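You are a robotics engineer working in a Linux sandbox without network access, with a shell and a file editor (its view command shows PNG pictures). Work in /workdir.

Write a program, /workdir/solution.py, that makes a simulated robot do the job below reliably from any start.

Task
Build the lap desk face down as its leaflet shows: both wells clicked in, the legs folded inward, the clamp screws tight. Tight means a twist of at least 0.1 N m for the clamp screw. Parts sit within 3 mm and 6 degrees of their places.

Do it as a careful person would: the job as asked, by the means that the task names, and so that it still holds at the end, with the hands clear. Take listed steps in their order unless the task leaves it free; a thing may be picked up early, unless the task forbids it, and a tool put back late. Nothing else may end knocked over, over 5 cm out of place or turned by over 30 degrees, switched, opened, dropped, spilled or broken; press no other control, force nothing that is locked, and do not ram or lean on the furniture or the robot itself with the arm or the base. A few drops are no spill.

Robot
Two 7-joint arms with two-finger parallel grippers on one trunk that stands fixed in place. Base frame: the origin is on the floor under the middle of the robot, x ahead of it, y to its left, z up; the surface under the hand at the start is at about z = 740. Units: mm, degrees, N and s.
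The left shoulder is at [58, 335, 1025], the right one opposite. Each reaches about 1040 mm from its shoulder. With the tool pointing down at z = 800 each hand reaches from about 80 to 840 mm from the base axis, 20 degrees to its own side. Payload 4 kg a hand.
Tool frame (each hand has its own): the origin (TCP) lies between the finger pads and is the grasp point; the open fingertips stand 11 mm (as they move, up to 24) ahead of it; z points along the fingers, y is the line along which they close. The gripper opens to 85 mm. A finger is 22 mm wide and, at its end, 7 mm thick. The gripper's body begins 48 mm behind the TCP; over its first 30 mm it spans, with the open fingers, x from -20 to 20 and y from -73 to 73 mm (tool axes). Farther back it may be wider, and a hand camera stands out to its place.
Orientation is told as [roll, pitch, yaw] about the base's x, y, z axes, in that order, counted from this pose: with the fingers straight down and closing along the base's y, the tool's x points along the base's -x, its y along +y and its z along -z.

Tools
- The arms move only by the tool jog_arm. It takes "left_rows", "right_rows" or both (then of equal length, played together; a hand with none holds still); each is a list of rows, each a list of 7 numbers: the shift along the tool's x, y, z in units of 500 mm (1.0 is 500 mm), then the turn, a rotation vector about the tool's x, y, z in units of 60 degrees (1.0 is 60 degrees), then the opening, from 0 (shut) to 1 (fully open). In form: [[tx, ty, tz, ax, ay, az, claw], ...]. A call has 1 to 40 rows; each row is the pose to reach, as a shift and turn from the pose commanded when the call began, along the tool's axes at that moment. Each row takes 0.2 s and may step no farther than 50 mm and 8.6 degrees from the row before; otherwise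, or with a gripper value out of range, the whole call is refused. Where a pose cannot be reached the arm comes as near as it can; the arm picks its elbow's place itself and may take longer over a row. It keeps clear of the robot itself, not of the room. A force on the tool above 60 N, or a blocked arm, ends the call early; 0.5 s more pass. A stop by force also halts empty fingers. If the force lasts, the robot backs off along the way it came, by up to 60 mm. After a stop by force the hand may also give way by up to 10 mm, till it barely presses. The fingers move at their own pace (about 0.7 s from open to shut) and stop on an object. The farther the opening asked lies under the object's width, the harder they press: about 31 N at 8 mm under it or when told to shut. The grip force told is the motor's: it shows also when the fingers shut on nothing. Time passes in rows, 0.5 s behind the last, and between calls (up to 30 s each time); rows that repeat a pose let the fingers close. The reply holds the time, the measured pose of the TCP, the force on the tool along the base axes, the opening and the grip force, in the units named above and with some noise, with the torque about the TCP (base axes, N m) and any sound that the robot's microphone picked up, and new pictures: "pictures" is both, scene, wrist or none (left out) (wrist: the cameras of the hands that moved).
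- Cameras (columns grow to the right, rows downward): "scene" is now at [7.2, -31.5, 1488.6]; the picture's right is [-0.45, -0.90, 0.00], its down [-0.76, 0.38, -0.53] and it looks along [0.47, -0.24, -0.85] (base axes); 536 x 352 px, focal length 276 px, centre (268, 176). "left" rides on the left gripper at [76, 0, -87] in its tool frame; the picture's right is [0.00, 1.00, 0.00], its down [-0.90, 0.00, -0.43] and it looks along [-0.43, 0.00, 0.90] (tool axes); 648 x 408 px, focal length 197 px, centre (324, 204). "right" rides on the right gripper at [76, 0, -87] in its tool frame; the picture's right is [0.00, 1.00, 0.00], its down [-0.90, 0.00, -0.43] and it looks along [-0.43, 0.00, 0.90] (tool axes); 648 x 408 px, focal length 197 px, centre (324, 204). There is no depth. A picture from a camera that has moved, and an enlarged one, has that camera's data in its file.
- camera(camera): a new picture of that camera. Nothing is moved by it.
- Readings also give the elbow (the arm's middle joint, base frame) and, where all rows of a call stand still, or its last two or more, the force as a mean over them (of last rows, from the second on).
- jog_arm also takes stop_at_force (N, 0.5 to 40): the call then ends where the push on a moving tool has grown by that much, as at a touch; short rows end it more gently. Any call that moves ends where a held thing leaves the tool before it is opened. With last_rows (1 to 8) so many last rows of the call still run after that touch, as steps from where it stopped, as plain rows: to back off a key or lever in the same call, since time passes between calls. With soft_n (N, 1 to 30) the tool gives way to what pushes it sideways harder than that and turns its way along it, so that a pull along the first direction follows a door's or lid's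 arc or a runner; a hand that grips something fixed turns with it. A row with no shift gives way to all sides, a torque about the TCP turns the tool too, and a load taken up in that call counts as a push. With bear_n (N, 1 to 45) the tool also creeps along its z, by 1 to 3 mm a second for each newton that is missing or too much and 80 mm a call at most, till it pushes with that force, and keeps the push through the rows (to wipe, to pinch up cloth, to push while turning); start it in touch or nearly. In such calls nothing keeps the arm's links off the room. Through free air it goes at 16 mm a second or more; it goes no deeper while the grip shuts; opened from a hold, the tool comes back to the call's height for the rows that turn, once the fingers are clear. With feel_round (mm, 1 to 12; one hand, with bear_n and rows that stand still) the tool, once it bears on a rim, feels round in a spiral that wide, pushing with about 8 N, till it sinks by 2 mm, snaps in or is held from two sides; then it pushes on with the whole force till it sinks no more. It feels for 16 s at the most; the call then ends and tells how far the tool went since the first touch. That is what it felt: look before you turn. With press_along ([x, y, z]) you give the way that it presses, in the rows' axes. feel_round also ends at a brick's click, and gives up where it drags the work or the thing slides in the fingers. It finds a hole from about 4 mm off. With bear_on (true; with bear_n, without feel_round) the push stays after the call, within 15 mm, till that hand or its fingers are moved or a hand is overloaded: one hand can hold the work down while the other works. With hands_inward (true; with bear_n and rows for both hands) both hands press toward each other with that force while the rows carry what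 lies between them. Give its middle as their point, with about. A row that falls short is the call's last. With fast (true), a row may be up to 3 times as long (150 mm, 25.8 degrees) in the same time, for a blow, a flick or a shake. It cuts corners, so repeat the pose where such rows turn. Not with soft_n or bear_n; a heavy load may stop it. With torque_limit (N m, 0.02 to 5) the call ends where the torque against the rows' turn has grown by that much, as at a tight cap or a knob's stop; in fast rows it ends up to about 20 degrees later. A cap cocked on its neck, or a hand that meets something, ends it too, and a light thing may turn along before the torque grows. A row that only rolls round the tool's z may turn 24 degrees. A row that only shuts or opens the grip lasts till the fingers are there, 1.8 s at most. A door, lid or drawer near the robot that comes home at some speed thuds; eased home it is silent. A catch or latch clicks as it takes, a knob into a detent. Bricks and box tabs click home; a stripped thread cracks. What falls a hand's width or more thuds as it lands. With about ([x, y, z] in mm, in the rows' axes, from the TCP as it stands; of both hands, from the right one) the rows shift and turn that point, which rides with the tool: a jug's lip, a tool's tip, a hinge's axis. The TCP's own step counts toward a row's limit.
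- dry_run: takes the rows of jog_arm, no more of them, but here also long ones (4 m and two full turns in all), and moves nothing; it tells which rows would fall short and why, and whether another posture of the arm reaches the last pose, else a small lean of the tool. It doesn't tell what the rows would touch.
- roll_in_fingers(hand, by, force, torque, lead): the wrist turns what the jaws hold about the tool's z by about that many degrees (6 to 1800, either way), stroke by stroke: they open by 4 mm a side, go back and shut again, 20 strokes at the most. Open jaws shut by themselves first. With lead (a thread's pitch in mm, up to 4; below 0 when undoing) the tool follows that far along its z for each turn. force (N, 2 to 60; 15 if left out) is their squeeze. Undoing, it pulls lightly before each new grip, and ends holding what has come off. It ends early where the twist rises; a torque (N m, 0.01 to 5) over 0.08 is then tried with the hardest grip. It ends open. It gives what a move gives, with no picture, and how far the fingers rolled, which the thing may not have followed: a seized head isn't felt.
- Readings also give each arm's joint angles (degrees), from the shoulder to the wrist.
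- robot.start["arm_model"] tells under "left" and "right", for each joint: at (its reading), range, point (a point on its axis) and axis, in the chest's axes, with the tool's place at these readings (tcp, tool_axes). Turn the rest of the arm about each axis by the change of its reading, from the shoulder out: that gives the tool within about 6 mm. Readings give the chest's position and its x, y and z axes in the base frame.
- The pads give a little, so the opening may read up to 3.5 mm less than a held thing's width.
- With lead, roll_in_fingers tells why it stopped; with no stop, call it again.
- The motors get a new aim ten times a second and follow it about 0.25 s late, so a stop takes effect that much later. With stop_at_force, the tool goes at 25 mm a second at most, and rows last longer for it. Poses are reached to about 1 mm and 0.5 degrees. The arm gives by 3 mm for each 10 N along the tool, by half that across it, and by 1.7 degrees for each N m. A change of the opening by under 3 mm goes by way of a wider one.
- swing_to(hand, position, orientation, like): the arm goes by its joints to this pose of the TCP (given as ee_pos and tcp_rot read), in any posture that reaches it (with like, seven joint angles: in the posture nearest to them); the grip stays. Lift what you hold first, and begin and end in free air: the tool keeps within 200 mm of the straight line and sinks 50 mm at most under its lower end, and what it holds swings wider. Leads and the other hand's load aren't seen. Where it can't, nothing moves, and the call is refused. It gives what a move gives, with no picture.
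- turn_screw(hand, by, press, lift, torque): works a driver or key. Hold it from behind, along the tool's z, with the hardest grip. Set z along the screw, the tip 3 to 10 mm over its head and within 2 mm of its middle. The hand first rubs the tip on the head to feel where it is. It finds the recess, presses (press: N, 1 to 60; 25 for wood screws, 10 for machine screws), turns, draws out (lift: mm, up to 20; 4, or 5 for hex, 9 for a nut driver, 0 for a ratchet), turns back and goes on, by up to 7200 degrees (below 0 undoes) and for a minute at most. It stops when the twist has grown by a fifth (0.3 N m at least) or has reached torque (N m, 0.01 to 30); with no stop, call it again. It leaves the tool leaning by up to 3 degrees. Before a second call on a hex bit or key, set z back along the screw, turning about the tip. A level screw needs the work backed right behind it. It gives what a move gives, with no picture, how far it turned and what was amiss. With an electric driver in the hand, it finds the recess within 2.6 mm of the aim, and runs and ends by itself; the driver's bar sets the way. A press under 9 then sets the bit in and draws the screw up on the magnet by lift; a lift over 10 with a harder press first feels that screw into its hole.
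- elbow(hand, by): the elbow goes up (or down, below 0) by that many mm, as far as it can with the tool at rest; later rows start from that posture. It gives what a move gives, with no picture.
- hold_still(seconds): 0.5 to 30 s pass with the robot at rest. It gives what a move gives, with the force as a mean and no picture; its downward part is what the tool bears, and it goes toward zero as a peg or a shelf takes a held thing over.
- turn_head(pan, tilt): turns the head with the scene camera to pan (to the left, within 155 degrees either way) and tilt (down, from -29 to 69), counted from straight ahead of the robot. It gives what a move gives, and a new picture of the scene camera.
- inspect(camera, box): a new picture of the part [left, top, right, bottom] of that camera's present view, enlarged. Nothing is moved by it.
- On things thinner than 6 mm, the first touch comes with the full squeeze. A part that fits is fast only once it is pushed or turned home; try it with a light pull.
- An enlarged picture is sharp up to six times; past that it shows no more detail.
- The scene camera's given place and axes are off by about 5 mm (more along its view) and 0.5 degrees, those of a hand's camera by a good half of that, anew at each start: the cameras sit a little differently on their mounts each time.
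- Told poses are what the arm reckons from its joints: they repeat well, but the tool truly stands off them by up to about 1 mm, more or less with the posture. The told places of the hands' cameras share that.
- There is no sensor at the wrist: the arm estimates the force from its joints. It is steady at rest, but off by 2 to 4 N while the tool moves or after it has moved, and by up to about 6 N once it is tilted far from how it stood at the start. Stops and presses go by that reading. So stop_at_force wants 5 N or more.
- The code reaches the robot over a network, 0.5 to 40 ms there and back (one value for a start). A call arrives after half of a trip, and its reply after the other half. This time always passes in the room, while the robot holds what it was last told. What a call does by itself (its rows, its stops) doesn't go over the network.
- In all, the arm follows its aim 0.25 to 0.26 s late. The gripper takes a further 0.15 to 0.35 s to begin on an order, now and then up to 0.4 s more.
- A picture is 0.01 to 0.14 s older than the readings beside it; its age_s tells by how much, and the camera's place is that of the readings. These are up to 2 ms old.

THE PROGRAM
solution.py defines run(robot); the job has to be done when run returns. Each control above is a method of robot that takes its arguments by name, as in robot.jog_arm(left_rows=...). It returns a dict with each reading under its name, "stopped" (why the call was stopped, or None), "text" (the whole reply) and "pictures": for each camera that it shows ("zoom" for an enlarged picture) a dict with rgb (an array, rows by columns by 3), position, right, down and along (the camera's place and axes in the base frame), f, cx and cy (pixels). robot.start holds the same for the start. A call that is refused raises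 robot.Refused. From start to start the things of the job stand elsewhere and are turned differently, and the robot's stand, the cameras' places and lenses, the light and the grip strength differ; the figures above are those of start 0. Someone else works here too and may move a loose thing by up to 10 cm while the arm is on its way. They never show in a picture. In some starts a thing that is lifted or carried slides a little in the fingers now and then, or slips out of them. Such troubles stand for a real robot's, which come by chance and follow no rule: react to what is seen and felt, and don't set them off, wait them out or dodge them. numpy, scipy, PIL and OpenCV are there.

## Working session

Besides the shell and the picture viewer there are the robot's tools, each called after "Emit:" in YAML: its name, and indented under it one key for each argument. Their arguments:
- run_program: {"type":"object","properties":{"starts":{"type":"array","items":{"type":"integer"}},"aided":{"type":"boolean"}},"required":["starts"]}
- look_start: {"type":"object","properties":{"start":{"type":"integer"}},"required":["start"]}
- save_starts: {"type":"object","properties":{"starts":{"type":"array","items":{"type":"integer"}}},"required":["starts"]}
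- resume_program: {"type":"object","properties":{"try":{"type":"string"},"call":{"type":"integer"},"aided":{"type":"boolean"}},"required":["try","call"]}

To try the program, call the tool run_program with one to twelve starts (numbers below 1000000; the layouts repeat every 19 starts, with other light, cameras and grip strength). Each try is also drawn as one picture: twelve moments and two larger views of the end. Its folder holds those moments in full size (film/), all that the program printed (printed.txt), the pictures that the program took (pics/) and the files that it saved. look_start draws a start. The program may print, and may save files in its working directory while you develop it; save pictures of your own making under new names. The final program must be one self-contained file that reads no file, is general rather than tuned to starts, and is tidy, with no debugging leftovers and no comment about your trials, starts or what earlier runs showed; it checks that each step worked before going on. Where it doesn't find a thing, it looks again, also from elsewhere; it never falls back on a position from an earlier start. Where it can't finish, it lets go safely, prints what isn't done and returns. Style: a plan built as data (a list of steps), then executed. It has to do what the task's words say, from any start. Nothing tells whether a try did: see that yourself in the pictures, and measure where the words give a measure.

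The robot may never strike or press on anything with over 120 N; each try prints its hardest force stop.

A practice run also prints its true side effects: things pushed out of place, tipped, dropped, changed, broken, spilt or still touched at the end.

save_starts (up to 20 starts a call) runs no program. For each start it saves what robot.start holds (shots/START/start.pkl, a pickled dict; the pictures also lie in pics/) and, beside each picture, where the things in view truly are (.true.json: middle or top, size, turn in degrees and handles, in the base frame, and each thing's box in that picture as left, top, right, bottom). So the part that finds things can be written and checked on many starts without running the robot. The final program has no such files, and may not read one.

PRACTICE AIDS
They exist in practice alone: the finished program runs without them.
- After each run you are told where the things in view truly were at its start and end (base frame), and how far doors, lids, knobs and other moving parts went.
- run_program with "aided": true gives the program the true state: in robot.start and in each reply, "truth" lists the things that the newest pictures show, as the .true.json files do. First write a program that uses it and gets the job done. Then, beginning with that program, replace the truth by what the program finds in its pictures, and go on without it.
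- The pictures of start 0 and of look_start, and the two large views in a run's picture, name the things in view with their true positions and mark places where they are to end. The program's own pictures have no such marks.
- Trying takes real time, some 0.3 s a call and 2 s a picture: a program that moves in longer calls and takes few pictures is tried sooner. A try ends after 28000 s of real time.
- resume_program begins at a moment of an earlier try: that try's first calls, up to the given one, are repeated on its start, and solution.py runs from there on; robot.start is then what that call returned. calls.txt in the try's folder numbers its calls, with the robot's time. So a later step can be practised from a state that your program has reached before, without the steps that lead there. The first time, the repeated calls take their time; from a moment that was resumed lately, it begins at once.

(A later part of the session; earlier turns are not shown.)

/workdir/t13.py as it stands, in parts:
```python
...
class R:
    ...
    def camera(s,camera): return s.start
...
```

Emit:
run_program:
  starts: [112,113,114,115,116,117,118,119,120,121,122,123]

```text
start 112: the program ran to its end; ended at 1293 s after 725 calls; force stops 0; side effects: none; picture: runs/041_start112/film.png
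truly, at the start (base frame, mm): desk board middle [344.0, 25.0, 755.0], turned 85.0 degrees; folding leg middle [308.0, -345.0, 745.0], turned -84.0 degrees; folding leg middle [582.0, -330.0, 745.0], turned -110.0 degrees; leg clamp middle [514.0, 102.0, 744.0], turned 26.0 degrees; leg clamp middle [513.0, 37.0, 744.0], turned 9.0 degrees; leg clamp middle [683.0, -108.0, 744.0], turned -108.0 degrees; leg clamp middle [625.0, -202.0, 744.0], turned -172.0 degrees; clamp screw middle [492.0, -144.0, 751.0], turned 8.0 degrees; clamp screw middle [633.0, 177.0, 751.0], turned -124.0 degrees; clamp screw middle [511.0, -117.0, 751.0], turned 177.0 degrees; clamp screw middle [515.0, -85.0, 751.0], turned -45.0 degrees; pen well middle [340.0, -209.0, 753.0], turned -179.0 degrees; crayon well middle [437.0, -200.0, 752.0], turned 85.0 degrees; bangle middle [525.0, 300.0, 747.0], turned 130.0 degrees; screw holder middle [570.0, 50.0, 746.0], turned -90.0 degrees; bangle middle [620.0, 300.0, 747.0], turned -173.0 degrees
truly, at the end (base frame, mm): desk board middle [347.0, 26.0, 755.0], turned 84.0 degrees; folding leg middle [355.0, 106.0, 757.0], turned -96.0 degrees; folding leg middle [339.0, -53.0, 757.0], turned 84.0 degrees; leg clamp middle [309.0, 171.0, 767.0], turned 84.0 degrees; leg clamp middle [413.0, 160.0, 767.0], turned 85.0 degrees; leg clamp middle [280.0, -107.0, 767.0], turned -95.0 degrees; leg clamp middle [384.0, -118.0, 767.0], turned -98.0 degrees; clamp screw middle [279.0, -120.0, 765.0], turned 72.0 degrees; clamp screw middle [382.0, -131.0, 765.0], turned 76.0 degrees; pen well middle [355.0, 104.0, 757.0], turned -95.0 degrees; crayon well middle [338.0, -51.0, 756.0], turned 84.0 degrees; bangle middle [520.0, 395.0, 747.0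], turned -150.0 degrees; bangle middle [525.0, 300.0, 747.0], turned 130.0 degrees

start 113: the program ran to its end; ended at 1301 s after 739 calls; force stops 0; side effects: none; picture: runs/041_start113/film.png
truly, at the start (base frame, mm): desk board middle [394.0, -80.0, 755.0], turned -91.0 degrees; folding leg middle [354.0, -419.0, 745.0], turned -177.0 degrees; folding leg middle [567.0, -420.0, 745.0], turned 117.0 degrees; leg clamp middle [552.0, 133.0, 744.0], turned 55.0 degrees; leg clamp middle [547.0, -83.0, 744.0], turned 124.0 degrees; leg clamp middle [724.0, 117.0, 744.0], turned 68.0 degrees; leg clamp middle [559.0, -250.0, 744.0], turned 129.0 degrees; clamp screw middle [581.0, -20.0, 751.0], turned -13.0 degrees; clamp screw middle [539.0, -31.0, 751.0], turned 125.0 degrees; clamp screw middle [592.0, -85.0, 751.0], turned -68.0 degrees; pen well middle [656.0, -261.0, 753.0], turned 173.0 degrees; crayon well middle [593.0, -159.0, 752.0], turned -85.0 degrees; screw holder middle [620.0, 0.0, 746.0], turned -90.0 degrees; bangle middle [575.0, 250.0, 747.0], turned 130.0 degrees; bangle middle [670.0, 250.0, 747.0], turned -173.0 degrees; bangle middle [570.0, 345.0, 747.0], turned -150.0 degrees
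truly, at the end (base frame, mm): desk board middle [391.0, -80.0, 755.0], turned -92.0 degrees; folding leg middle [388.0, -160.0, 757.0], turned 88.0 degrees; folding leg middle [394.0, 0.0, 757.0], turned -92.0 degrees; leg clamp middle [344.0, 61.0, 767.0], turned -93.0 degrees; leg clamp middle [447.0, 58.0, 767.0], turned -92.0 degrees; leg clamp middle [334.0, -219.0, 767.0], turned -91.0 degrees; leg clamp middle [438.0, -222.0, 767.0], turned 89.0 degrees; clamp screw middle [437.0, -235.0, 765.0], turned -140.0 degrees; pen well middle [388.0, -158.0, 757.0], turned 77.0 degrees; crayon well middle [394.0, -2.0, 756.0], turned 88.0 degrees; bangle middle [570.0, 345.0, 747.0], turned -150.0 degrees

start 114: the program ran to its end; ended at 1492 s after 828 calls; force stops 0; side effects: none; picture: runs/041_start114/film.png
truly, at the start (base frame, mm): desk board middle [336.0, -109.0, 755.0], turned -94.0 degrees; folding leg middle [335.0, -434.0, 745.0], turned -115.0 degrees; folding leg middle [612.0, -414.0, 745.0], turned -103.0 degrees; leg clamp middle [389.0, 153.0, 744.0], turned 158.0 degrees; leg clamp middle [522.0, -94.0, 744.0], turned -7.0 degrees; leg clamp middle [507.0, 103.0, 744.0], turned 104.0 degrees; leg clamp middle [611.0, 143.0, 744.0], turned -54.0 degrees; clamp screw middle [465.0, 117.0, 751.0], turned 125.0 degrees; clamp screw middle [663.0, -279.0, 751.0], turned -66.0 degrees; clamp screw middle [503.0, 0.0, 751.0], turned 69.0 degrees; clamp screw middle [627.0, -212.0, 751.0], turned 61.0 degrees; pen well middle [535.0, -247.0, 753.0], turned 98.0 degrees; crayon well middle [536.0, -169.0, 752.0], turned -85.0 degrees; bangle middle [525.0, 250.0, 747.0], turned 130.0 degrees; bangle middle [520.0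, 345.0, 747.0], turned -150.0 degrees; bangle middle [620.0, 250.0, 747.0], turned -173.0 degrees
truly, at the end (base frame, mm): desk board middle [336.0, -110.0, 755.0], turned -95.0 degrees; folding leg middle [329.0, -190.0, 757.0], turned 85.0 degrees; folding leg middle [342.0, -30.0, 757.0], turned -95.0 degrees; leg clamp middle [295.0, 34.0, 767.0], turned -95.0 degrees; leg clamp middle [376.0, -253.0, 767.0], turned 85.0 degrees; leg clamp middle [273.0, -244.0, 767.0], turned -96.0 degrees; leg clamp middle [399.0, 26.0, 767.0], turned 84.0 degrees; clamp screw middle [272.0, -258.0, 765.0], turned 176.0 degrees; clamp screw middle [375.0, -266.0, 765.0], turned 157.0 degrees; pen well middle [330.0, -187.0, 757.0], turned 4.0 degrees; crayon well middle [342.0, -32.0, 756.0], turned 85.0 degrees; bangle middle [520.0, 345.0, 747.0], turned -150.0 degrees; bangle middle [525.0, 250.0, 747.0], turned 130.0 degrees
put in screw 3: the fingers did not get the screw

start 115: the program ran to its end; ended at 1466 s after 769 calls; force stops 0; side effects: none; picture: runs/041_start115/film.png
truly, at the start (base frame, mm): desk board middle [332.0, -60.0, 755.0], turned -92.0 degrees; folding leg middle [312.0, -347.0, 745.0], turned -81.0 degrees; folding leg middle [568.0, -359.0, 745.0], turned -79.0 degrees; leg clamp middle [477.0, 76.0, 744.0], turned -98.0 degrees; leg clamp middle [367.0, 139.0, 744.0], turned 1.0 degrees; leg clamp middle [498.0, -9.0, 744.0], turned 27.0 degrees; leg clamp middle [521.0, -77.0, 744.0], turned -170.0 degrees; clamp screw middle [569.0, 196.0, 751.0], turned 87.0 degrees; clamp screw middle [612.0, -100.0, 751.0], turned -65.0 degrees; clamp screw middle [503.0, 203.0, 751.0], turned 24.0 degrees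; clamp screw middle [638.0, -249.0, 751.0], turned -19.0 degrees; pen well middle [527.0, -168.0, 753.0], turned -102.0 degrees; crayon well middle [621.0, -178.0, 752.0], turned -4.0 degrees; screw holder middle [570.0, 50.0, 746.0], turned -90.0 degrees; assembly screwdriver middle [647.0, 50.0, 755.0], turned -92.0 degrees; bangle middle [525.0, 300.0, 747.0], turned 130.0 degrees
truly, at the end (base frame, mm): desk board middle [324.0, -60.0, 755.0], turned -92.0 degrees; folding leg middle [327.0, 20.0, 757.0], turned -92.0 degrees; folding leg middle [322.0, -141.0, 757.0], turned 88.0 degrees; leg clamp middle [380.0, 77.0, 767.0], turned 89.0 degrees; leg clamp middle [276.0, 81.0, 767.0], turned -92.0 degrees; leg clamp middle [268.0, -198.0, 767.0], turned 89.0 degrees; leg clamp middle [372.0, -202.0, 767.0], turned 89.0 degrees; clamp screw middle [267.0, -211.0, 765.0], turned -125.0 degrees; clamp screw middle [371.0, -215.0, 765.0], turned -124.0 degrees; pen well middle [321.0, -138.0, 757.0], turned 166.0 degrees; crayon well middle [326.0, 17.0, 756.0], turned 88.0 degrees; bangle middle [520.0, 395.0, 747.0], turned -150.0 degrees; bangle middle [525.0, 300.0, 747.0], turned 130.0 degrees

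start 116: the program ran to its end; ended at 1328 s after 719 calls; force stops 0; side effects: none; picture: runs/041_start116/film.png
truly, at the start (base frame, mm): desk board middle [395.0, -67.0, 755.0], turned -86.0 degrees; folding leg middle [371.0, -367.0, 745.0], turned -17.0 degrees; folding leg middle [646.0, -328.0, 745.0], turned -102.0 degrees; leg clamp middle [509.0, 207.0, 744.0], turned 163.0 degrees; leg clamp middle [556.0, -63.0, 744.0], turned -3.0 degrees; leg clamp middle [452.0, 193.0, 744.0], turned -83.0 degrees; leg clamp middle [633.0, -148.0, 744.0], turned -98.0 degrees; clamp screw middle [487.0, 139.0, 751.0], turned -144.0 degrees; clamp screw middle [586.0, -134.0, 751.0], turned -74.0 degrees; clamp screw middle [540.0, -133.0, 751.0], turned 105.0 degrees; clamp screw middle [574.0, 155.0, 751.0], turned -174.0 degrees; pen well middle [571.0, -200.0, 753.0], turned -89.0 degrees; crayon well middle [712.0, -138.0, 752.0], turned 79.0 degrees; bangle middle [575.0, 300.0, 747.0], turned 130.0 degrees; screw holder middle [620.0, 50.0, 746.0], turned -90.0 degrees; bangle middle [670.0, 300.0, 747.0], turned -173.0 degrees
truly, at the end (base frame, mm): desk board middle [395.0, -65.0, 755.0], turned -86.0 degrees; folding leg middle [400.0, -144.0, 757.0], turned 94.0 degrees; folding leg middle [390.0, 16.0, 757.0], turned -86.0 degrees; leg clamp middle [437.0, 78.0, 767.0], turned -87.0 degrees; leg clamp middle [455.0, -201.0, 767.0], turned 95.0 degrees; leg clamp middle [334.0, 72.0, 767.0], turned 95.0 degrees; leg clamp middle [352.0, -207.0, 767.0], turned -88.0 degrees; clamp screw middle [352.0, -220.0, 765.0], turned -178.0 degrees; clamp screw middle [456.0, -214.0, 765.0], turned 1.0 degrees; pen well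 middle [399.0, -142.0, 757.0], turned -175.0 degrees; crayon well middle [390.0, 13.0, 756.0], turned -87.0 degrees; bangle middle [570.0, 395.0, 747.0], turned -150.0 degrees; bangle middle [575.0, 300.0, 747.0], turned 130.0 degrees

start 117: the program ran to its end; ended at 1423 s after 775 calls; force stops 0; side effects: none; picture: runs/041_start117/film.png
truly, at the start (base frame, mm): desk board middle [388.0, -45.0, 755.0], turned -95.0 degrees; folding leg middle [378.0, -321.0, 745.0], turned -88.0 degrees; folding leg middle [600.0, -388.0, 745.0], turned -136.0 degrees; leg clamp middle [552.0, 67.0, 744.0], turned -37.0 degrees; leg clamp middle [704.0, -116.0, 744.0], turned -155.0 degrees; leg clamp middle [691.0, -241.0, 744.0], turned 106.0 degrees; leg clamp middle [479.0, 226.0, 744.0], turned 164.0 degrees; clamp screw middle [535.0, 128.0, 751.0], turned 50.0 degrees; clamp screw middle [617.0, -162.0, 751.0], turned -71.0 degrees; clamp screw middle [553.0, 201.0, 751.0], turned 69.0 degrees; pen well middle [564.0, -205.0, 753.0], turned 84.0 degrees; crayon well middle [603.0, -111.0, 752.0], turned -101.0 degrees; bangle middle [575.0, 300.0, 747.0], turned 130.0 degrees; screw holder middle [620.0, 50.0, 746.0], turned -90.0 degrees; bangle middle [570.0, 395.0, 747.0], turned -150.0 degrees; bangle middle [670.0, 300.0, 747.0], turned -173.0 degrees
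truly, at the end (base frame, mm): desk board middle [387.0, -42.0, 755.0], turned -96.0 degrees; folding leg middle [395.0, 38.0, 757.0], turned -96.0 degrees; folding leg middle [379.0, -122.0, 757.0], turned 84.0 degrees; leg clamp middle [453.0, 91.0, 767.0], turned 85.0 degrees; leg clamp middle [320.0, -176.0, 767.0], turned 84.0 degrees; leg clamp middle [424.0, -187.0, 767.0], turned 83.0 degrees; leg clamp middle [350.0, 102.0, 767.0], turned -94.0 degrees; clamp screw middle [422.0, -199.0, 765.0], turned -134.0 degrees; clamp screw middle [319.0, -188.0, 765.0], turned 122.0 degrees; pen well middle [378.0, -120.0, 757.0], turned -10.0 degrees; crayon well middle [395.0, 35.0, 756.0], turned 84.0 degrees; bangle middle [570.0, 395.0, 747.0], turned -150.0 degrees; bangle middle [575.0, 300.0, 747.0], turned 130.0 degrees
put in screw 3: the screw is not where it was

start 118: the program ran to its end; ended at 1343 s after 742 calls; force stops 0; side effects: none; picture: runs/041_start118/film.png
truly, at the start (base frame, mm): desk board middle [444.0, -87.0, 755.0], turned -94.0 degrees; folding leg middle [444.0, -391.0, 745.0], turned -12.0 degrees; folding leg middle [685.0, -284.0, 745.0], turned -7.0 degrees; leg clamp middle [460.0, 171.0, 744.0], turned 47.0 degrees; leg clamp middle [606.0, 38.0, 744.0], turned 160.0 degrees; leg clamp middle [679.0, 208.0, 744.0], turned 174.0 degrees; leg clamp middle [615.0, -21.0, 744.0], turned 6.0 degrees; clamp screw middle [544.0, 152.0, 751.0], turned 139.0 degrees; clamp screw middle [643.0, 145.0, 751.0], turned 99.0 degrees; clamp screw middle [679.0, -66.0, 751.0], turned 154.0 degrees; clamp screw middle [569.0, 212.0, 751.0], turned 39.0 degrees; pen well middle [730.0, -138.0, 753.0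], turned -8.0 degrees; crayon well middle [633.0, -128.0, 752.0], turned 57.0 degrees; bangle middle [625.0, 300.0, 747.0], turned 130.0 degrees; screw holder middle [670.0, 50.0, 746.0], turned -90.0 degrees; bangle middle [620.0, 395.0, 747.0], turned -150.0 degrees
truly, at the end (base frame, mm): desk board middle [443.0, -84.0, 755.0], turned -95.0 degrees; folding leg middle [450.0, -4.0, 757.0], turned -95.0 degrees; folding leg middle [437.0, -164.0, 757.0], turned 85.0 degrees; leg clamp middle [403.0, 59.0, 767.0], turned -95.0 degrees; leg clamp middle [380.0, -219.0, 767.0], turned -93.0 degrees; leg clamp middle [507.0, 51.0, 767.0], turned -95.0 degrees; leg clamp middle [483.0, -228.0, 767.0], turned -96.0 degrees; clamp screw middle [405.0, 72.0, 765.0], turned 29.0 degrees; clamp screw middle [482.0, -241.0, 765.0], turned -107.0 degrees; clamp screw middle [508.0, 63.0, 765.0], turned -74.0 degrees; pen well middle [437.0, -162.0, 757.0], turned -109.0 degrees; crayon well middle [450.0, -7.0, 756.0], turned -95.0 degrees
put in screw 3: the screw is not where it was

start 119: the program ran to its end; ended at 1277 s after 735 calls; force stops 0; side effects: none; picture: runs/041_start119/film.png
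truly, at the start (base frame, mm): desk board middle [356.0, -44.0, 755.0], turned -90.0 degrees; folding leg middle [323.0, -337.0, 745.0], turned -105.0 degrees; folding leg middle [605.0, -357.0, 745.0], turned -80.0 degrees; leg clamp middle [410.0, 186.0, 744.0], turned -119.0 degrees; leg clamp middle [517.0, -13.0, 744.0], turned -178.0 degrees; leg clamp middle [679.0, 167.0, 744.0], turned 172.0 degrees; leg clamp middle [498.0, 52.0, 744.0], turned -106.0 degrees; clamp screw middle [614.0, -143.0, 751.0], turned -45.0 degrees; clamp screw middle [494.0, -145.0, 751.0], turned -49.0 degrees; clamp screw middle [520.0, 143.0, 751.0], turned 162.0 degrees; clamp screw middle [593.0, -58.0, 751.0], turned -30.0 degrees; pen well middle [548.0, -192.0, 753.0], turned 96.0 degrees; crayon well middle [665.0, -196.0, 752.0], turned 12.0 degrees; bangle middle [525.0, 300.0, 747.0], turned 130.0 degrees; bangle middle [620.0, 300.0, 747.0], turned -173.0 degrees; bangle middle [520.0, 395.0, 747.0], turned -150.0 degrees
truly, at the end (base frame, mm): desk board middle [355.0, -45.0, 755.0], turned -93.0 degrees; folding leg middle [352.0, -126.0, 757.0], turned 87.0 degrees; folding leg middle [358.0, 35.0, 757.0], turned -93.0 degrees; leg clamp middle [309.0, 97.0, 767.0], turned 88.0 degrees; leg clamp middle [297.0, -182.0, 767.0], turned 86.0 degrees; leg clamp middle [400.0, -187.0, 767.0], turned -92.0 degrees; leg clamp middle [413.0, 92.0, 767.0], turned 88.0 degrees; clamp screw middle [400.0, -200.0, 765.0], turned -165.0 degrees; clamp screw middle [296.0, -196.0, 765.0], turned -169.0 degrees; pen well middle [351.0, -123.0, 757.0], turned 4.0 degrees; crayon well middle [358.0, 32.0, 756.0], turned -93.0 degrees; bangle middle [520.0, 395.0, 747.0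], turned -150.0 degrees; bangle middle [525.0, 300.0, 747.0], turned 130.0 degrees
fit leg 2: the leg is not where it was

start 120: the program ran to its end; ended at 1373 s after 744 calls; force stops 0; side effects: none; picture: runs/041_start120/film.png
truly, at the start (base frame, mm): desk board middle [385.0, -98.0, 755.0], turned -94.0 degrees; folding leg middle [357.0, -420.0, 745.0], turned 2.0 degrees; folding leg middle [644.0, -389.0, 745.0], turned 100.0 degrees; leg clamp middle [759.0, 62.0, 744.0], turned -5.0 degrees; leg clamp middle [560.0, 40.0, 744.0], turned 29.0 degrees; leg clamp middle [638.0, 126.0, 744.0], turned -36.0 degrees; leg clamp middle [549.0, -115.0, 744.0], turned -109.0 degrees; clamp screw middle [463.0, 107.0, 751.0], turned 154.0 degrees; clamp screw middle [376.0, -296.0, 751.0], turned 0.0 degrees; clamp screw middle [644.0, -146.0, 751.0], turned -88.0 degrees; clamp screw middle [636.0, -102.0, 751.0], turned -124.0 degrees; pen well middle [570.0, -208.0, 753.0], turned 100.0 degrees; crayon well middle [477.0, -447.0, 752.0], turned 165.0 degrees; screw holder middle [620.0, 0.0, 746.0], turned -90.0 degrees; bangle middle [575.0, 250.0, 747.0], turned 130.0 degrees; lap desk leaflet middle [886.0, -259.0, 873.0], turned -82.0 degrees
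truly, at the end (base frame, mm): desk board middle [385.0, -92.0, 755.0], turned -95.0 degrees; folding leg middle [378.0, -172.0, 757.0], turned 85.0 degrees; folding leg middle [393.0, -13.0, 757.0], turned -95.0 degrees; leg clamp middle [424.0, -236.0, 767.0], turned -95.0 degrees; leg clamp middle [450.0, 42.0, 767.0], turned -94.0 degrees; leg clamp middle [347.0, 53.0, 767.0], turned 85.0 degrees; leg clamp middle [320.0, -226.0, 767.0], turned 85.0 degrees; clamp screw middle [348.0, 65.0, 765.0], turned 42.0 degrees; clamp screw middle [423.0, -249.0, 765.0], turned -113.0 degrees; pen well middle [378.0, -170.0, 757.0], turned 4.0 degrees; crayon well middle [393.0, -15.0, 756.0], turned -95.0 degrees; bangle middle [570.0, 345.0, 747.0], turned -150.0 degrees

start 121: the program ran to its end; ended at 930 s after 546 calls; force stops 0; side effects: none; picture: runs/041_start121/film.png
truly, at the start (base frame, mm): desk board middle [344.0, -26.0, 755.0], turned -91.0 degrees; folding leg middle [334.0, -359.0, 745.0], turned -162.0 degrees; folding leg middle [549.0, -385.0, 745.0], turned -45.0 degrees; leg clamp middle [517.0, 90.0, 744.0], turned 9.0 degrees; leg clamp middle [512.0, -13.0, 744.0], turned 132.0 degrees; leg clamp middle [644.0, 176.0, 744.0], turned 2.0 degrees; leg clamp middle [587.0, -211.0, 744.0], turned -19.0 degrees; clamp screw middle [467.0, 234.0, 751.0], turned -81.0 degrees; clamp screw middle [647.0, -136.0, 751.0], turned -36.0 degrees; clamp screw middle [530.0, 186.0, 751.0], turned -162.0 degrees; clamp screw middle [493.0, 31.0, 751.0], turned -52.0 degrees; pen well middle [510.0, -230.0, 753.0], turned -81.0 degrees; crayon well middle [540.0, -124.0, 752.0], turned -89.0 degrees; screw holder middle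 [570.0, 50.0, 746.0], turned -90.0 degrees; lap desk leaflet middle [803.0, -183.0, 873.0], turned -83.0 degrees; bangle middle [525.0, 300.0, 747.0], turned 130.0 degrees
truly, at the end (base frame, mm): desk board middle [372.0, -15.0, 755.0], turned -100.0 degrees; folding leg middle [385.0, 64.0, 757.0], turned -100.0 degrees; folding leg middle [358.0, -94.0, 757.0], turned 80.0 degrees; leg clamp middle [346.0, 132.0, 767.0], turned 78.0 degrees; leg clamp middle [296.0, -143.0, 767.0], turned -100.0 degrees; leg clamp middle [456.0, 163.0, 750.0], turned -107.0 degrees; leg clamp middle [397.0, -162.0, 767.0], turned -101.0 degrees; clamp screw middle [348.0, 144.0, 765.0], turned 161.0 degrees; clamp screw middle [647.0, -136.0, 751.0], turned -36.0 degrees; clamp screw middle [451.0, 126.0, 771.0], turned 99.0 degrees; clamp screw middle [495.0, 31.0, 751.0], turned -52.0 degrees; pen well middle [358.0, -92.0, 757.0], turned 179.0 degrees; crayon well middle [386.0, 62.0, 756.0], turned 80.0 degrees; bangle middle [520.0, 395.0, 747.0], turned -150.0 degrees; bangle middle [525.0, 300.0, 747.0], turned 130.0 degrees
put in screw 2: the board is not where it was
tighten screw 2: the clamp under screw 2 was not felt
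tighten screw 2: the clamp under screw 2 was not felt
tighten screw 2: the clamp under screw 2 was not felt
tighten screw 2: the clamp under screw 2 was not felt
tighten screw 2: the clamp under screw 2 was not felt
tighten screw 2: the clamp under screw 2 was not felt
tighten screw 2: the clamp under screw 2 was not felt
tighten screw 2: the clamp under screw 2 was not felt
Not done: tighten screw 2, put in screw 3, tighten screw 3, put in screw 4, tighten screw 4, check pen well, check crayon well

start 122: the program ran to its end; ended at 1268 s after 736 calls; force stops 0; side effects: none; picture: runs/041_start122/film.png
truly, at the start (base frame, mm): desk board middle [350.0, -74.0, 755.0], turned -93.0 degrees; folding leg middle [335.0, -352.0, 745.0], turned -102.0 degrees; folding leg middle [547.0, -404.0, 745.0], turned -85.0 degrees; leg clamp middle [560.0, 167.0, 744.0], turned 56.0 degrees; leg clamp middle [648.0, -140.0, 744.0], turned -104.0 degrees; leg clamp middle [567.0, -48.0, 744.0], turned 28.0 degrees; leg clamp middle [507.0, 77.0, 744.0], turned 123.0 degrees; clamp screw middle [399.0, 226.0, 751.0], turned -33.0 degrees; clamp screw middle [644.0, 156.0, 751.0], turned -63.0 degrees; clamp screw middle [580.0, -183.0, 751.0], turned 111.0 degrees; clamp screw middle [463.0, 213.0, 751.0], turned -84.0 degrees; pen well middle [563.0, -250.0, 753.0], turned -39.0 degrees; crayon well middle [561.0, -120.0, 752.0], turned -79.0 degrees; bangle middle [525.0, 300.0, 747.0], turned 130.0 degrees; bangle middle [620.0, 300.0, 747.0], turned -173.0 degrees; bangle middle [520.0, 395.0, 747.0], turned -150.0 degrees
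truly, at the end (base frame, mm): desk board middle [352.0, -71.0, 755.0], turned -95.0 degrees; folding leg middle [359.0, 9.0, 757.0], turned -95.0 degrees; folding leg middle [345.0, -151.0, 757.0], turned 85.0 degrees; leg clamp middle [312.0, 73.0, 767.0], turned -96.0 degrees; leg clamp middle [391.0, -214.0, 767.0], turned -94.0 degrees; leg clamp middle [287.0, -205.0, 767.0], turned 83.0 degrees; leg clamp middle [416.0, 64.0, 767.0], turned -94.0 degrees; clamp screw middle [286.0, -218.0, 765.0], turned 174.0 degrees; clamp screw middle [390.0, -227.0, 765.0], turned -12.0 degrees; pen well middle [345.0, -149.0, 757.0], turned -133.0 degrees; crayon well middle [359.0, 7.0, 756.0], turned 85.0 degrees; bangle middle [520.0, 395.0, 747.0], turned -150.0 degrees; bangle middle [525.0, 300.0, 747.0], turned 130.0 degrees

start 123: the program ran to its end; ended at 1439 s after 772 calls; force stops 0; side effects: none; picture: runs/041_start123/film.png
truly, at the start (base frame, mm): desk board middle [387.0, -99.0, 755.0], turned -91.0 degrees; folding leg middle [360.0, -364.0, 745.0], turned -86.0 degrees; folding leg middle [567.0, -431.0, 745.0], turned -83.0 degrees; leg clamp middle [698.0, 134.0, 744.0], turned -161.0 degrees; leg clamp middle [632.0, -208.0, 744.0], turned 9.0 degrees; leg clamp middle [508.0, 135.0, 744.0], turned -56.0 degrees; leg clamp middle [770.0, -147.0, 744.0], turned 163.0 degrees; clamp screw middle [529.0, -75.0, 751.0], turned -89.0 degrees; clamp screw middle [574.0, 181.0, 751.0], turned 86.0 degrees; clamp screw middle [528.0, 33.0, 751.0], turned 25.0 degrees; clamp screw middle [572.0, -56.0, 751.0], turned 17.0 degrees; pen well middle [605.0, -287.0, 753.0], turned 127.0 degrees; crayon well middle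 [588.0, -128.0, 752.0], turned 25.0 degrees; bangle middle [575.0, 250.0, 747.0], turned 130.0 degrees; screw holder middle [620.0, 0.0, 746.0], turned -90.0 degrees; bangle middle [670.0, 250.0, 747.0], turned -173.0 degrees
truly, at the end (base frame, mm): desk board middle [392.0, -89.0, 755.0], turned -91.0 degrees; folding leg middle [393.0, -8.0, 757.0], turned -91.0 degrees; folding leg middle [390.0, -169.0, 757.0], turned 89.0 degrees; leg clamp middle [446.0, 51.0, 767.0], turned 89.0 degrees; leg clamp middle [338.0, -227.0, 767.0], turned -92.0 degrees; leg clamp middle [342.0, 53.0, 767.0], turned 90.0 degrees; leg clamp middle [442.0, -229.0, 767.0], turned 88.0 degrees; clamp screw middle [338.0, -241.0, 765.0], turned 163.0 degrees; clamp screw middle [442.0, -242.0, 765.0], turned -49.0 degrees; pen well middle [391.0, -167.0, 757.0], turned 36.0 degrees; crayon well middle [393.0, -11.0, 756.0], turned -91.0 degrees; bangle middle [570.0, 345.0, 747.0], turned -150.0 degrees
put in screw 3: the screw is not where it was
```

View /workdir/runs/041_start121/film.png

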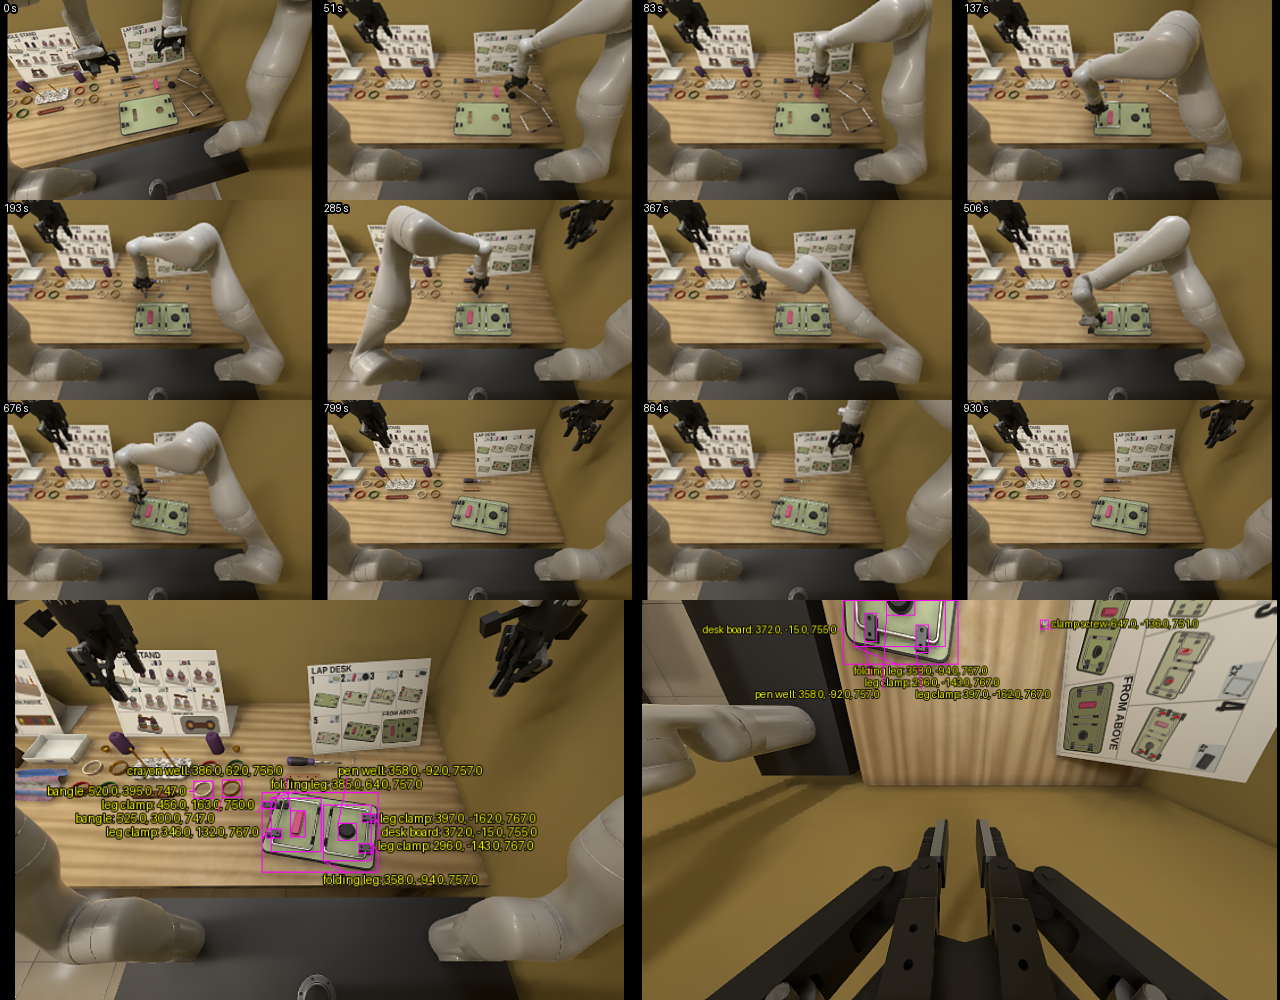

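```bash
cd /workdir; ls runs/041_start121 runs/041_start121/pics | head -150; cat mont.py; grep -n "inspect\|camera\|turn_head" runs/041_start121/calls.txt | cut -c1-140 | head -130
```

```text
runs/041_start121:
calls.txt
film
film.png
pics
printed.txt
solution.py

runs/041_start121/pics:
000_left.json
000_left.png
000_right.json
000_right.png
000_scene.json
000_scene.png
001_right.json
001_right.png
002_left.json
002_left.png
008_scene.json
008_scene.png
009_zoom.json
009_zoom.png
010_zoom.json
010_zoom.png
011_zoom.json
011_zoom.png
012_zoom.json
012_zoom.png
013_zoom.json
013_zoom.png
014_zoom.json
014_zoom.png
018_right.json
018_right.png
022_right.json
022_right.png
026_right.json
026_right.png
031_zoom.json
031_zoom.png
040_zoom.json
040_zoom.png
041_right.json
041_right.png
049_right.json
049_right.png
050_zoom.json
050_zoom.png
055_zoom.json
055_zoom.png
064_zoom.json
064_zoom.png
065_right.json
065_right.png
073_right.json
073_right.png
074_zoom.json
074_zoom.png
079_zoom.json
079_zoom.png
089_zoom.json
089_zoom.png
090_right.json
090_right.png
098_right.json
098_right.png
099_zoom.json
099_zoom.png
104_zoom.json
104_zoom.png
113_zoom.json
113_zoom.png
114_right.json
114_right.png
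123_right.json
123_right.png
124_zoom.json
124_zoom.png
129_zoom.json
129_zoom.png
137_zoom.json
137_zoom.png
138_right.json
138_right.png
145_right.json
145_right.png
146_zoom.json
146_zoom.png
152_left.json
152_left.png
156_left.json
156_left.png
159_left.json
159_left.png
164_zoom.json
164_zoom.png
173_zoom.json
173_zoom.png
174_left.json
174_left.png
181_left.json
181_left.png
182_zoom.json
182_zoom.png
187_zoom.json
187_zoom.png
195_zoom.json
195_zoom.png
196_left.json
196_left.png
203_left.json
203_left.png
204_zoom.json
204_zoom.png
211_zoom.json
211_zoom.png
220_zoom.json
220_zoom.png
221_right.json
221_right.png
228_right.json
228_right.png
229_zoom.json
229_zoom.png
233_zoom.json
233_zoom.png
242_zoom.json
242_zoom.png
243_right.json
243_right.png
251_right.json
251_right.png
252_zoom.json
252_zoom.png
255_right.json
255_right.png
256_zoom.json
256_zoom.png
263_right.json
263_right.png
264_zoom.json
264_zoom.png
286_right.json
286_right.png
287_zoom.json
287_zoom.png
310_right.json
310_right.png
311_zoom.json
import sys
from PIL import Image
def mont(files,out,cols=3,scale=1.0):
    ims=[Image.open(f).convert('RGB') if isinstance(f,str) else Image.fromarray(f) for f in files]
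    ims=[i.resize((int(i.width*scale),int(i.height*scale)),Image.LANCZOS) for i in ims]
    w=max(i.width for i in ims);h=max(i.height for i in ims)
    W=Image.new('RGB',(w*cols,h*((len(ims)+cols-1)//cols)))
    for k,i in enumerate(ims): W.paste(i,(k%cols*w,k//cols*h))
    W.save(out)
if __name__=='__main__':
    mont(sys.argv[4:],sys.argv[1],int(sys.argv[2]),float(sys.argv[3]))
1:1 0.1 s camera
2:2 0.1 s camera
7:7 18.8 s turn_head
8:8 18.8 s inspect
9:9 18.9 s inspect
10:10 18.9 s inspect
11:11 18.9 s inspect
12:12 18.9 s inspect
13:13 19.0 s inspect
16:16 24.9 s camera
19:19 32.4 s camera
22:22 39.8 s camera
26:26 53.6 s inspect
33:33 68.5 s inspect
34:34 68.5 s camera
41:41 77.8 s camera
42:42 77.9 s inspect
46:46 85.7 s inspect
53:53 101.8 s inspect
54:54 101.9 s camera
61:61 111.5 s camera
62:62 111.6 s inspect
66:66 124.8 s inspect
74:74 137.1 s inspect
75:75 137.2 s camera
82:82 148.2 s camera
83:83 148.3 s inspect
87:87 156.9 s inspect
95:95 171.8 s inspect
96:96 171.9 s camera
103:103 183.0 s camera
104:104 183.1 s inspect
108:108 195.7 s inspect
115:115 207.3 s inspect
116:116 207.4 s camera
123:123 217.0 s camera
124:124 217.1 s inspect
129:129 227.0 s camera
132:132 234.4 s camera
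135:135 241.8 s camera
139:139 248.2 s inspect
147:147 262.5 s inspect
148:148 262.9 s camera
155:155 272.8 s camera
156:156 272.9 s inspect
160:160 287.6 s inspect
167:167 306.6 s inspect
168:168 307.0 s camera
175:175 316.9 s camera
176:176 317.0 s inspect
182:182 334.9 s inspect
190:190 349.3 s inspect
191:191 349.7 s camera
198:198 358.9 s camera
199:199 359.0 s inspect
203:203 366.1 s inspect
211:211 381.0 s inspect
212:212 381.3 s camera
219:219 390.8 s camera
220:220 390.9 s inspect
223:223 403.3 s camera
224:224 403.4 s inspect
230:230 411.1 s camera
231:231 411.2 s inspect
252:252 447.2 s camera
253:253 447.3 s inspect
274:274 483.3 s camera
275:275 483.4 s inspect
297:297 520.5 s camera
298:298 520.6 s inspect
303:303 527.9 s camera
304:304 528.0 s inspect
309:309 533.7 s camera
310:310 533.8 s inspect
315:315 539.5 s camera
316:316 539.6 s inspect
321:321 545.4 s camera
322:322 545.5 s inspect
336:336 609.9 s inspect
344:344 624.5 s inspect
345:345 624.7 s camera
348:348 637.4 s turn_head
349:349 637.4 s inspect
350:350 637.5 s inspect
351:351 637.5 s inspect
352:352 637.5 s inspect
353:353 637.6 s inspect
354:354 637.6 s inspect
357:357 653.6 s inspect
358:358 653.9 s camera
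365:365 663.5 s camera
366:366 663.6 s inspect
369:369 676.8 s camera
370:370 676.9 s inspect
376:376 687.4 s turn_head
377:377 687.5 s inspect
378:378 687.5 s inspect
379:379 687.5 s inspect
380:380 687.6 s inspect
381:381 687.6 s inspect
382:382 687.6 s inspect
385:385 696.0 s camera
386:386 696.1 s inspect
392:392 707.1 s turn_head
393:393 707.1 s inspect
394:394 707.2 s inspect
395:395 707.2 s inspect
396:396 707.2 s inspect
397:397 707.3 s inspect
398:398 707.3 s inspect
402:402 715.5 s camera
405:405 722.9 s camera
408:408 730.3 s camera
411:411 738.2 s inspect
412:412 738.3 s inspect
413:413 738.3 s inspect
414:414 738.3 s inspect
415:415 738.4 s inspect
416:416 738.4 s inspect
422:422 752.6 s inspect
423:423 752.7 s inspect
424:424 752.7 s inspect
425:425 752.8 s inspect
426:426 752.8 s inspect
427:427 752.8 s inspect
431:431 765.4 s camera
432:432 765.5 s inspect
438:438 777.4 s turn_head
439:439 777.5 s inspect
440:440 777.5 s inspect
```

```bash
cd /workdir && sed -n 318,376p runs/041_start121/calls.txt | cut -c1-200; ls runs/041_start121/pics | grep png | awk -F_ '$1>330 && $1<440' | tr '\n' ' '; ls runs/041_start121/film
```

```text
318 542.7 s jog_arm
319 544.0 s jog_arm
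320 545.3 s jog_arm
321 545.4 s camera
322 545.5 s inspect
323 546.8 s jog_arm
324 555.2 s jog_arm
325 563.5 s jog_arm
326 571.9 s jog_arm
327 580.2 s jog_arm
328 588.5 s jog_arm
329 596.9 s jog_arm
330 598.4 s jog_arm
331 600.2 s jog_arm
332 603.0 s jog_arm
333 607.4 s swing_to
334 608.8 s jog_arm
335 609.9 s jog_arm
336 609.9 s inspect
337 611.2 s jog_arm
338 613.7 s jog_arm
339 615.1 s jog_arm
340 616.6 s jog_arm
341 617.8 s jog_arm
342 623.3 s swing_to
343 624.4 s jog_arm
344 624.5 s inspect
345 624.7 s camera
346 635.2 s swing_to
347 636.4 s jog_arm
348 637.4 s turn_head
349 637.4 s inspect
350 637.5 s inspect
351 637.5 s inspect
352 637.5 s inspect
353 637.6 s inspect
354 637.6 s inspect
355 652.4 s swing_to
356 653.5 s jog_arm
357 653.6 s inspect
358 653.9 s camera
359 654.9 s jog_arm
360 656.7 s jog_arm
361 660.0 s jog_arm
362 661.2 s jog_arm
363 662.1 s jog_arm
364 663.5 s jog_arm
365 663.5 s camera
366 663.6 s inspect
367 675.6 s swing_to
368 676.7 s jog_arm
369 676.8 s camera
370 676.9 s inspect
371 678.6 s jog_arm
372 681.2 s jog_arm
373 682.1 s jog_arm
374 685.3 s swing_to
375 686.4 s jog_arm
376 687.4 s turn_head
334_right.png 335_zoom.png 340_right.png 341_zoom.png 347_right.png 348_zoom.png 353_right.png 354_zoom.png 359_right.png 360_zoom.png 376_zoom.png 384_zoom.png 385_right.png 389_scene.png 390_zoom.png 391_zoom.png 392_zoom.png 393_zoom.png 394_zoom.png 395_zoom.png 398_zoom.png 399_right.png 406_right.png 407_zoom.png 411_right.png 412_zoom.png 418_scene.png 419_zoom.png 420_zoom.png 421_zoom.png 422_zoom.png 423_zoom.png 424_zoom.png 427_right.png 428_zoom.png 434_scene.png 435_zoom.png 436_zoom.png 437_zoom.png 438_zoom.png 439_zoom.png 00_0s.png
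01_51s.png
02_83s.png
03_137s.png
04_193s.png
05_285s.png
06_367s.png
07_506s.png
08_676s.png
09_799s.png
10_864s.png
11_930s.png
```

```bash
cd /workdir && P=runs/041_start121/pics; python3 mont.py v/a.png 3 0.8 $P/255_right.png $P/340_right.png $P/347_right.png $P/353_right.png $P/359_right.png $P/376_zoom.png $P/384_zoom.png $P/385_right.png $P/399_right.png
```

```text
(no output)
```

View /workdir/v/a.png

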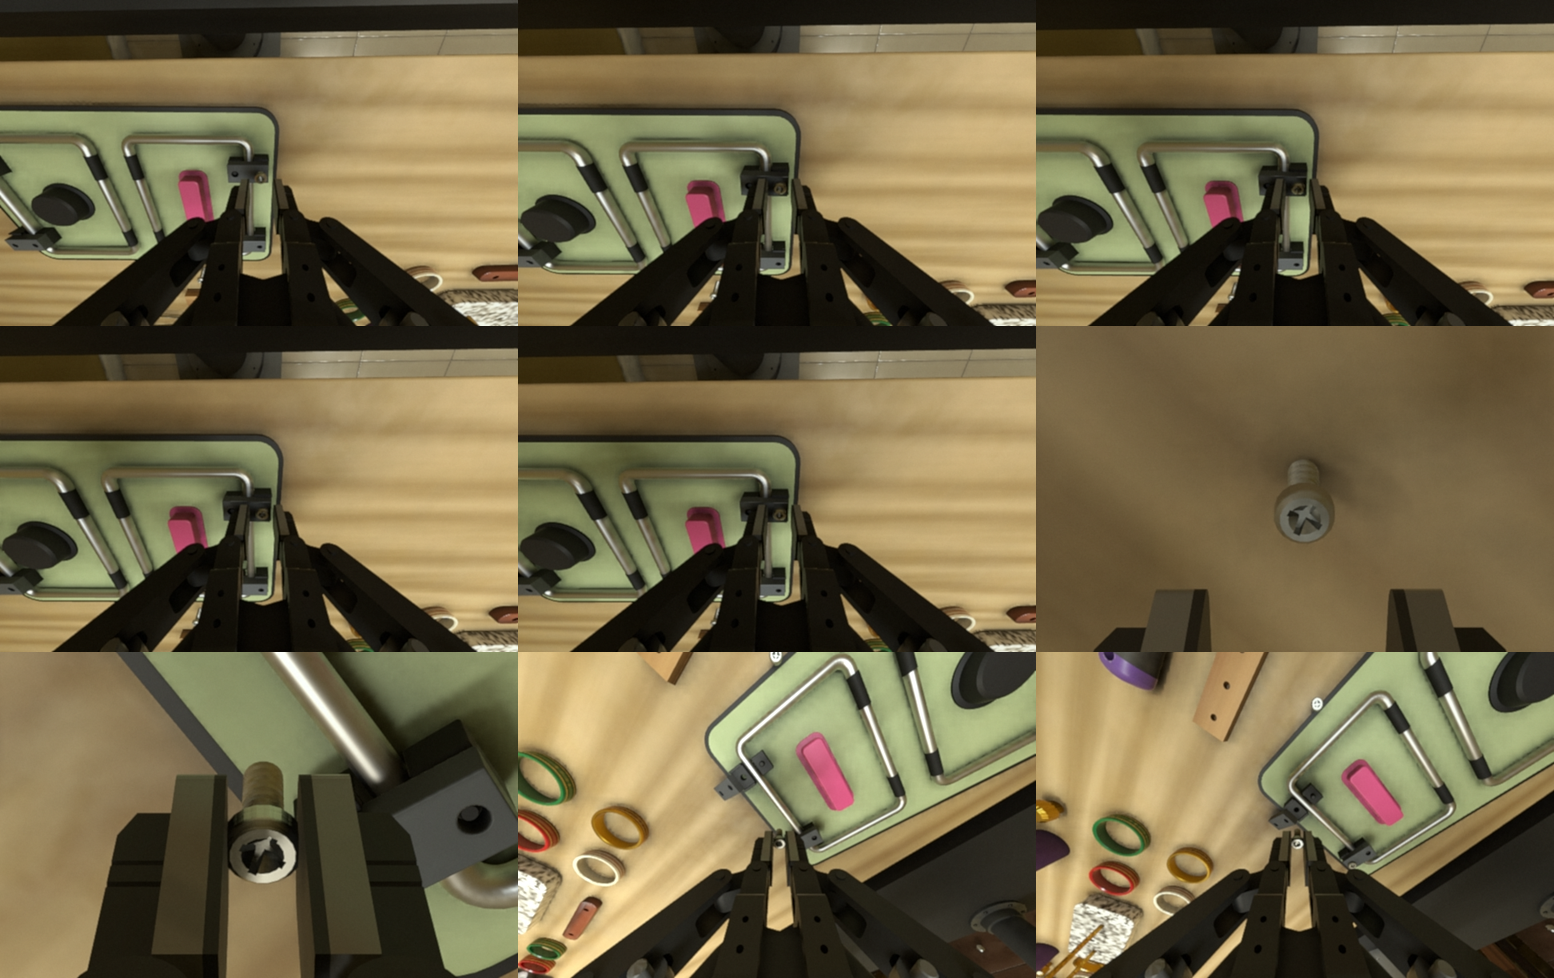

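```bash
cd /workdir; cat > solution.py <<'E'
import pickle
def run(robot):
    s = robot.start
    for k in ("t", "right_ee_pos", "right_tcp_rot", "right_joint angles", "right_elbow", "right_finger_gap"):
        print(k, s.get(k))
    print(s["text"][-400:])
    pickle.dump({k: v for k, v in s.items() if k != "pictures"}, open("state.pkl", "wb"))
    r = robot.camera(camera="scene")
    print([(t["name"], t.get("middle")) for t in r.get("truth", []) if "board" in t["name"]])
E
```

```text
(no output)
```

Emit:
resume_program:
  try: "041_start121"
  call: 332

```text
start 121: the program ran to its end; ended at 603 s after 1 calls; force stops 0; side effects: none; picture: runs/042_start121/film.png
truly, at the start (base frame, mm): desk board middle [344.0, -26.0, 755.0], turned -91.0 degrees; folding leg middle [334.0, -359.0, 745.0], turned -162.0 degrees; folding leg middle [549.0, -385.0, 745.0], turned -45.0 degrees; leg clamp middle [517.0, 90.0, 744.0], turned 9.0 degrees; leg clamp middle [512.0, -13.0, 744.0], turned 132.0 degrees; leg clamp middle [644.0, 176.0, 744.0], turned 2.0 degrees; leg clamp middle [587.0, -211.0, 744.0], turned -19.0 degrees; clamp screw middle [467.0, 234.0, 751.0], turned -81.0 degrees; clamp screw middle [647.0, -136.0, 751.0], turned -36.0 degrees; clamp screw middle [530.0, 186.0, 751.0], turned -162.0 degrees; clamp screw middle [493.0, 31.0, 751.0], turned -52.0 degrees; pen well middle [510.0, -230.0, 753.0], turned -81.0 degrees; crayon well middle [540.0, -124.0, 752.0], turned -89.0 degrees; screw holder middle [570.0, 50.0, 746.0], turned -90.0 degrees; lap desk leaflet middle [803.0, -183.0, 873.0], turned -83.0 degrees; bangle middle [525.0, 300.0, 747.0], turned 130.0 degrees
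truly, at the end (base frame, mm): desk board middle [343.0, -26.0, 755.0], turned -91.0 degrees; folding leg middle [345.0, 55.0, 757.0], turned -91.0 degrees; folding leg middle [343.0, -105.0, 757.0], turned 89.0 degrees; leg clamp middle [293.0, 115.0, 767.0], turned 87.0 degrees; leg clamp middle [290.0, -164.0, 767.0], turned -91.0 degrees; leg clamp middle [397.0, 114.0, 767.0], turned -91.0 degrees; leg clamp middle [394.0, -166.0, 767.0], turned -91.0 degrees; clamp screw middle [293.0, 128.0, 765.0], turned 171.0 degrees; clamp screw middle [493.0, 31.0, 751.0], turned -52.0 degrees; pen well middle [342.0, -104.0, 757.0], turned -172.0 degrees; crayon well middle [344.0, 52.0, 756.0], turned 89.0 degrees; screw holder middle [570.0, 50.0, 746.0], turned -90.0 degrees; bangle middle [525.0, 300.0, 747.0], turned 130.0 degrees; bangle middle [520.0, 395.0, 747.0], turned -150.0 degrees; assembly screwdriver middle [640.0, 10.0, 755.0], turned -90.0 degrees; bangle middle [620.0, 300.0, 747.0], turned -173.0 degrees
t 603.0
right_ee_pos [293.3, 128.4, 889.6]
right_tcp_rot [0.1, 0.1, -0.8]
right_joint angles [27.1, 64.7, -83.8, 84.3, 64.1, 86.7, 69.8]
right_elbow [400.9, -168.0, 1211.1]
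right_finger_gap 19.2
rce: [-0.3, -1.4, -3.0]
right_torque: [0.19, -0.04, 0.05]
right_finger_gap: 19.2
right_finger_force: 0.1
right_joint angles: [27.1, 64.7, -83.8, 84.3, 64.1, 86.7, 69.8]
right_elbow: [400.9, -168.0, 1211.1]
right joints allow a turn about the tool's z of: [320.0, -110.0]
chest position: [-0.1, -0.0, 1024.9]
chest axes: [[1.0, 0.0, 0.0], [0.0, 1.0, 0.0], [0.0, 0.0, 1.0]]
head pan, tilt: [-0.1, 58.1]
[]
```

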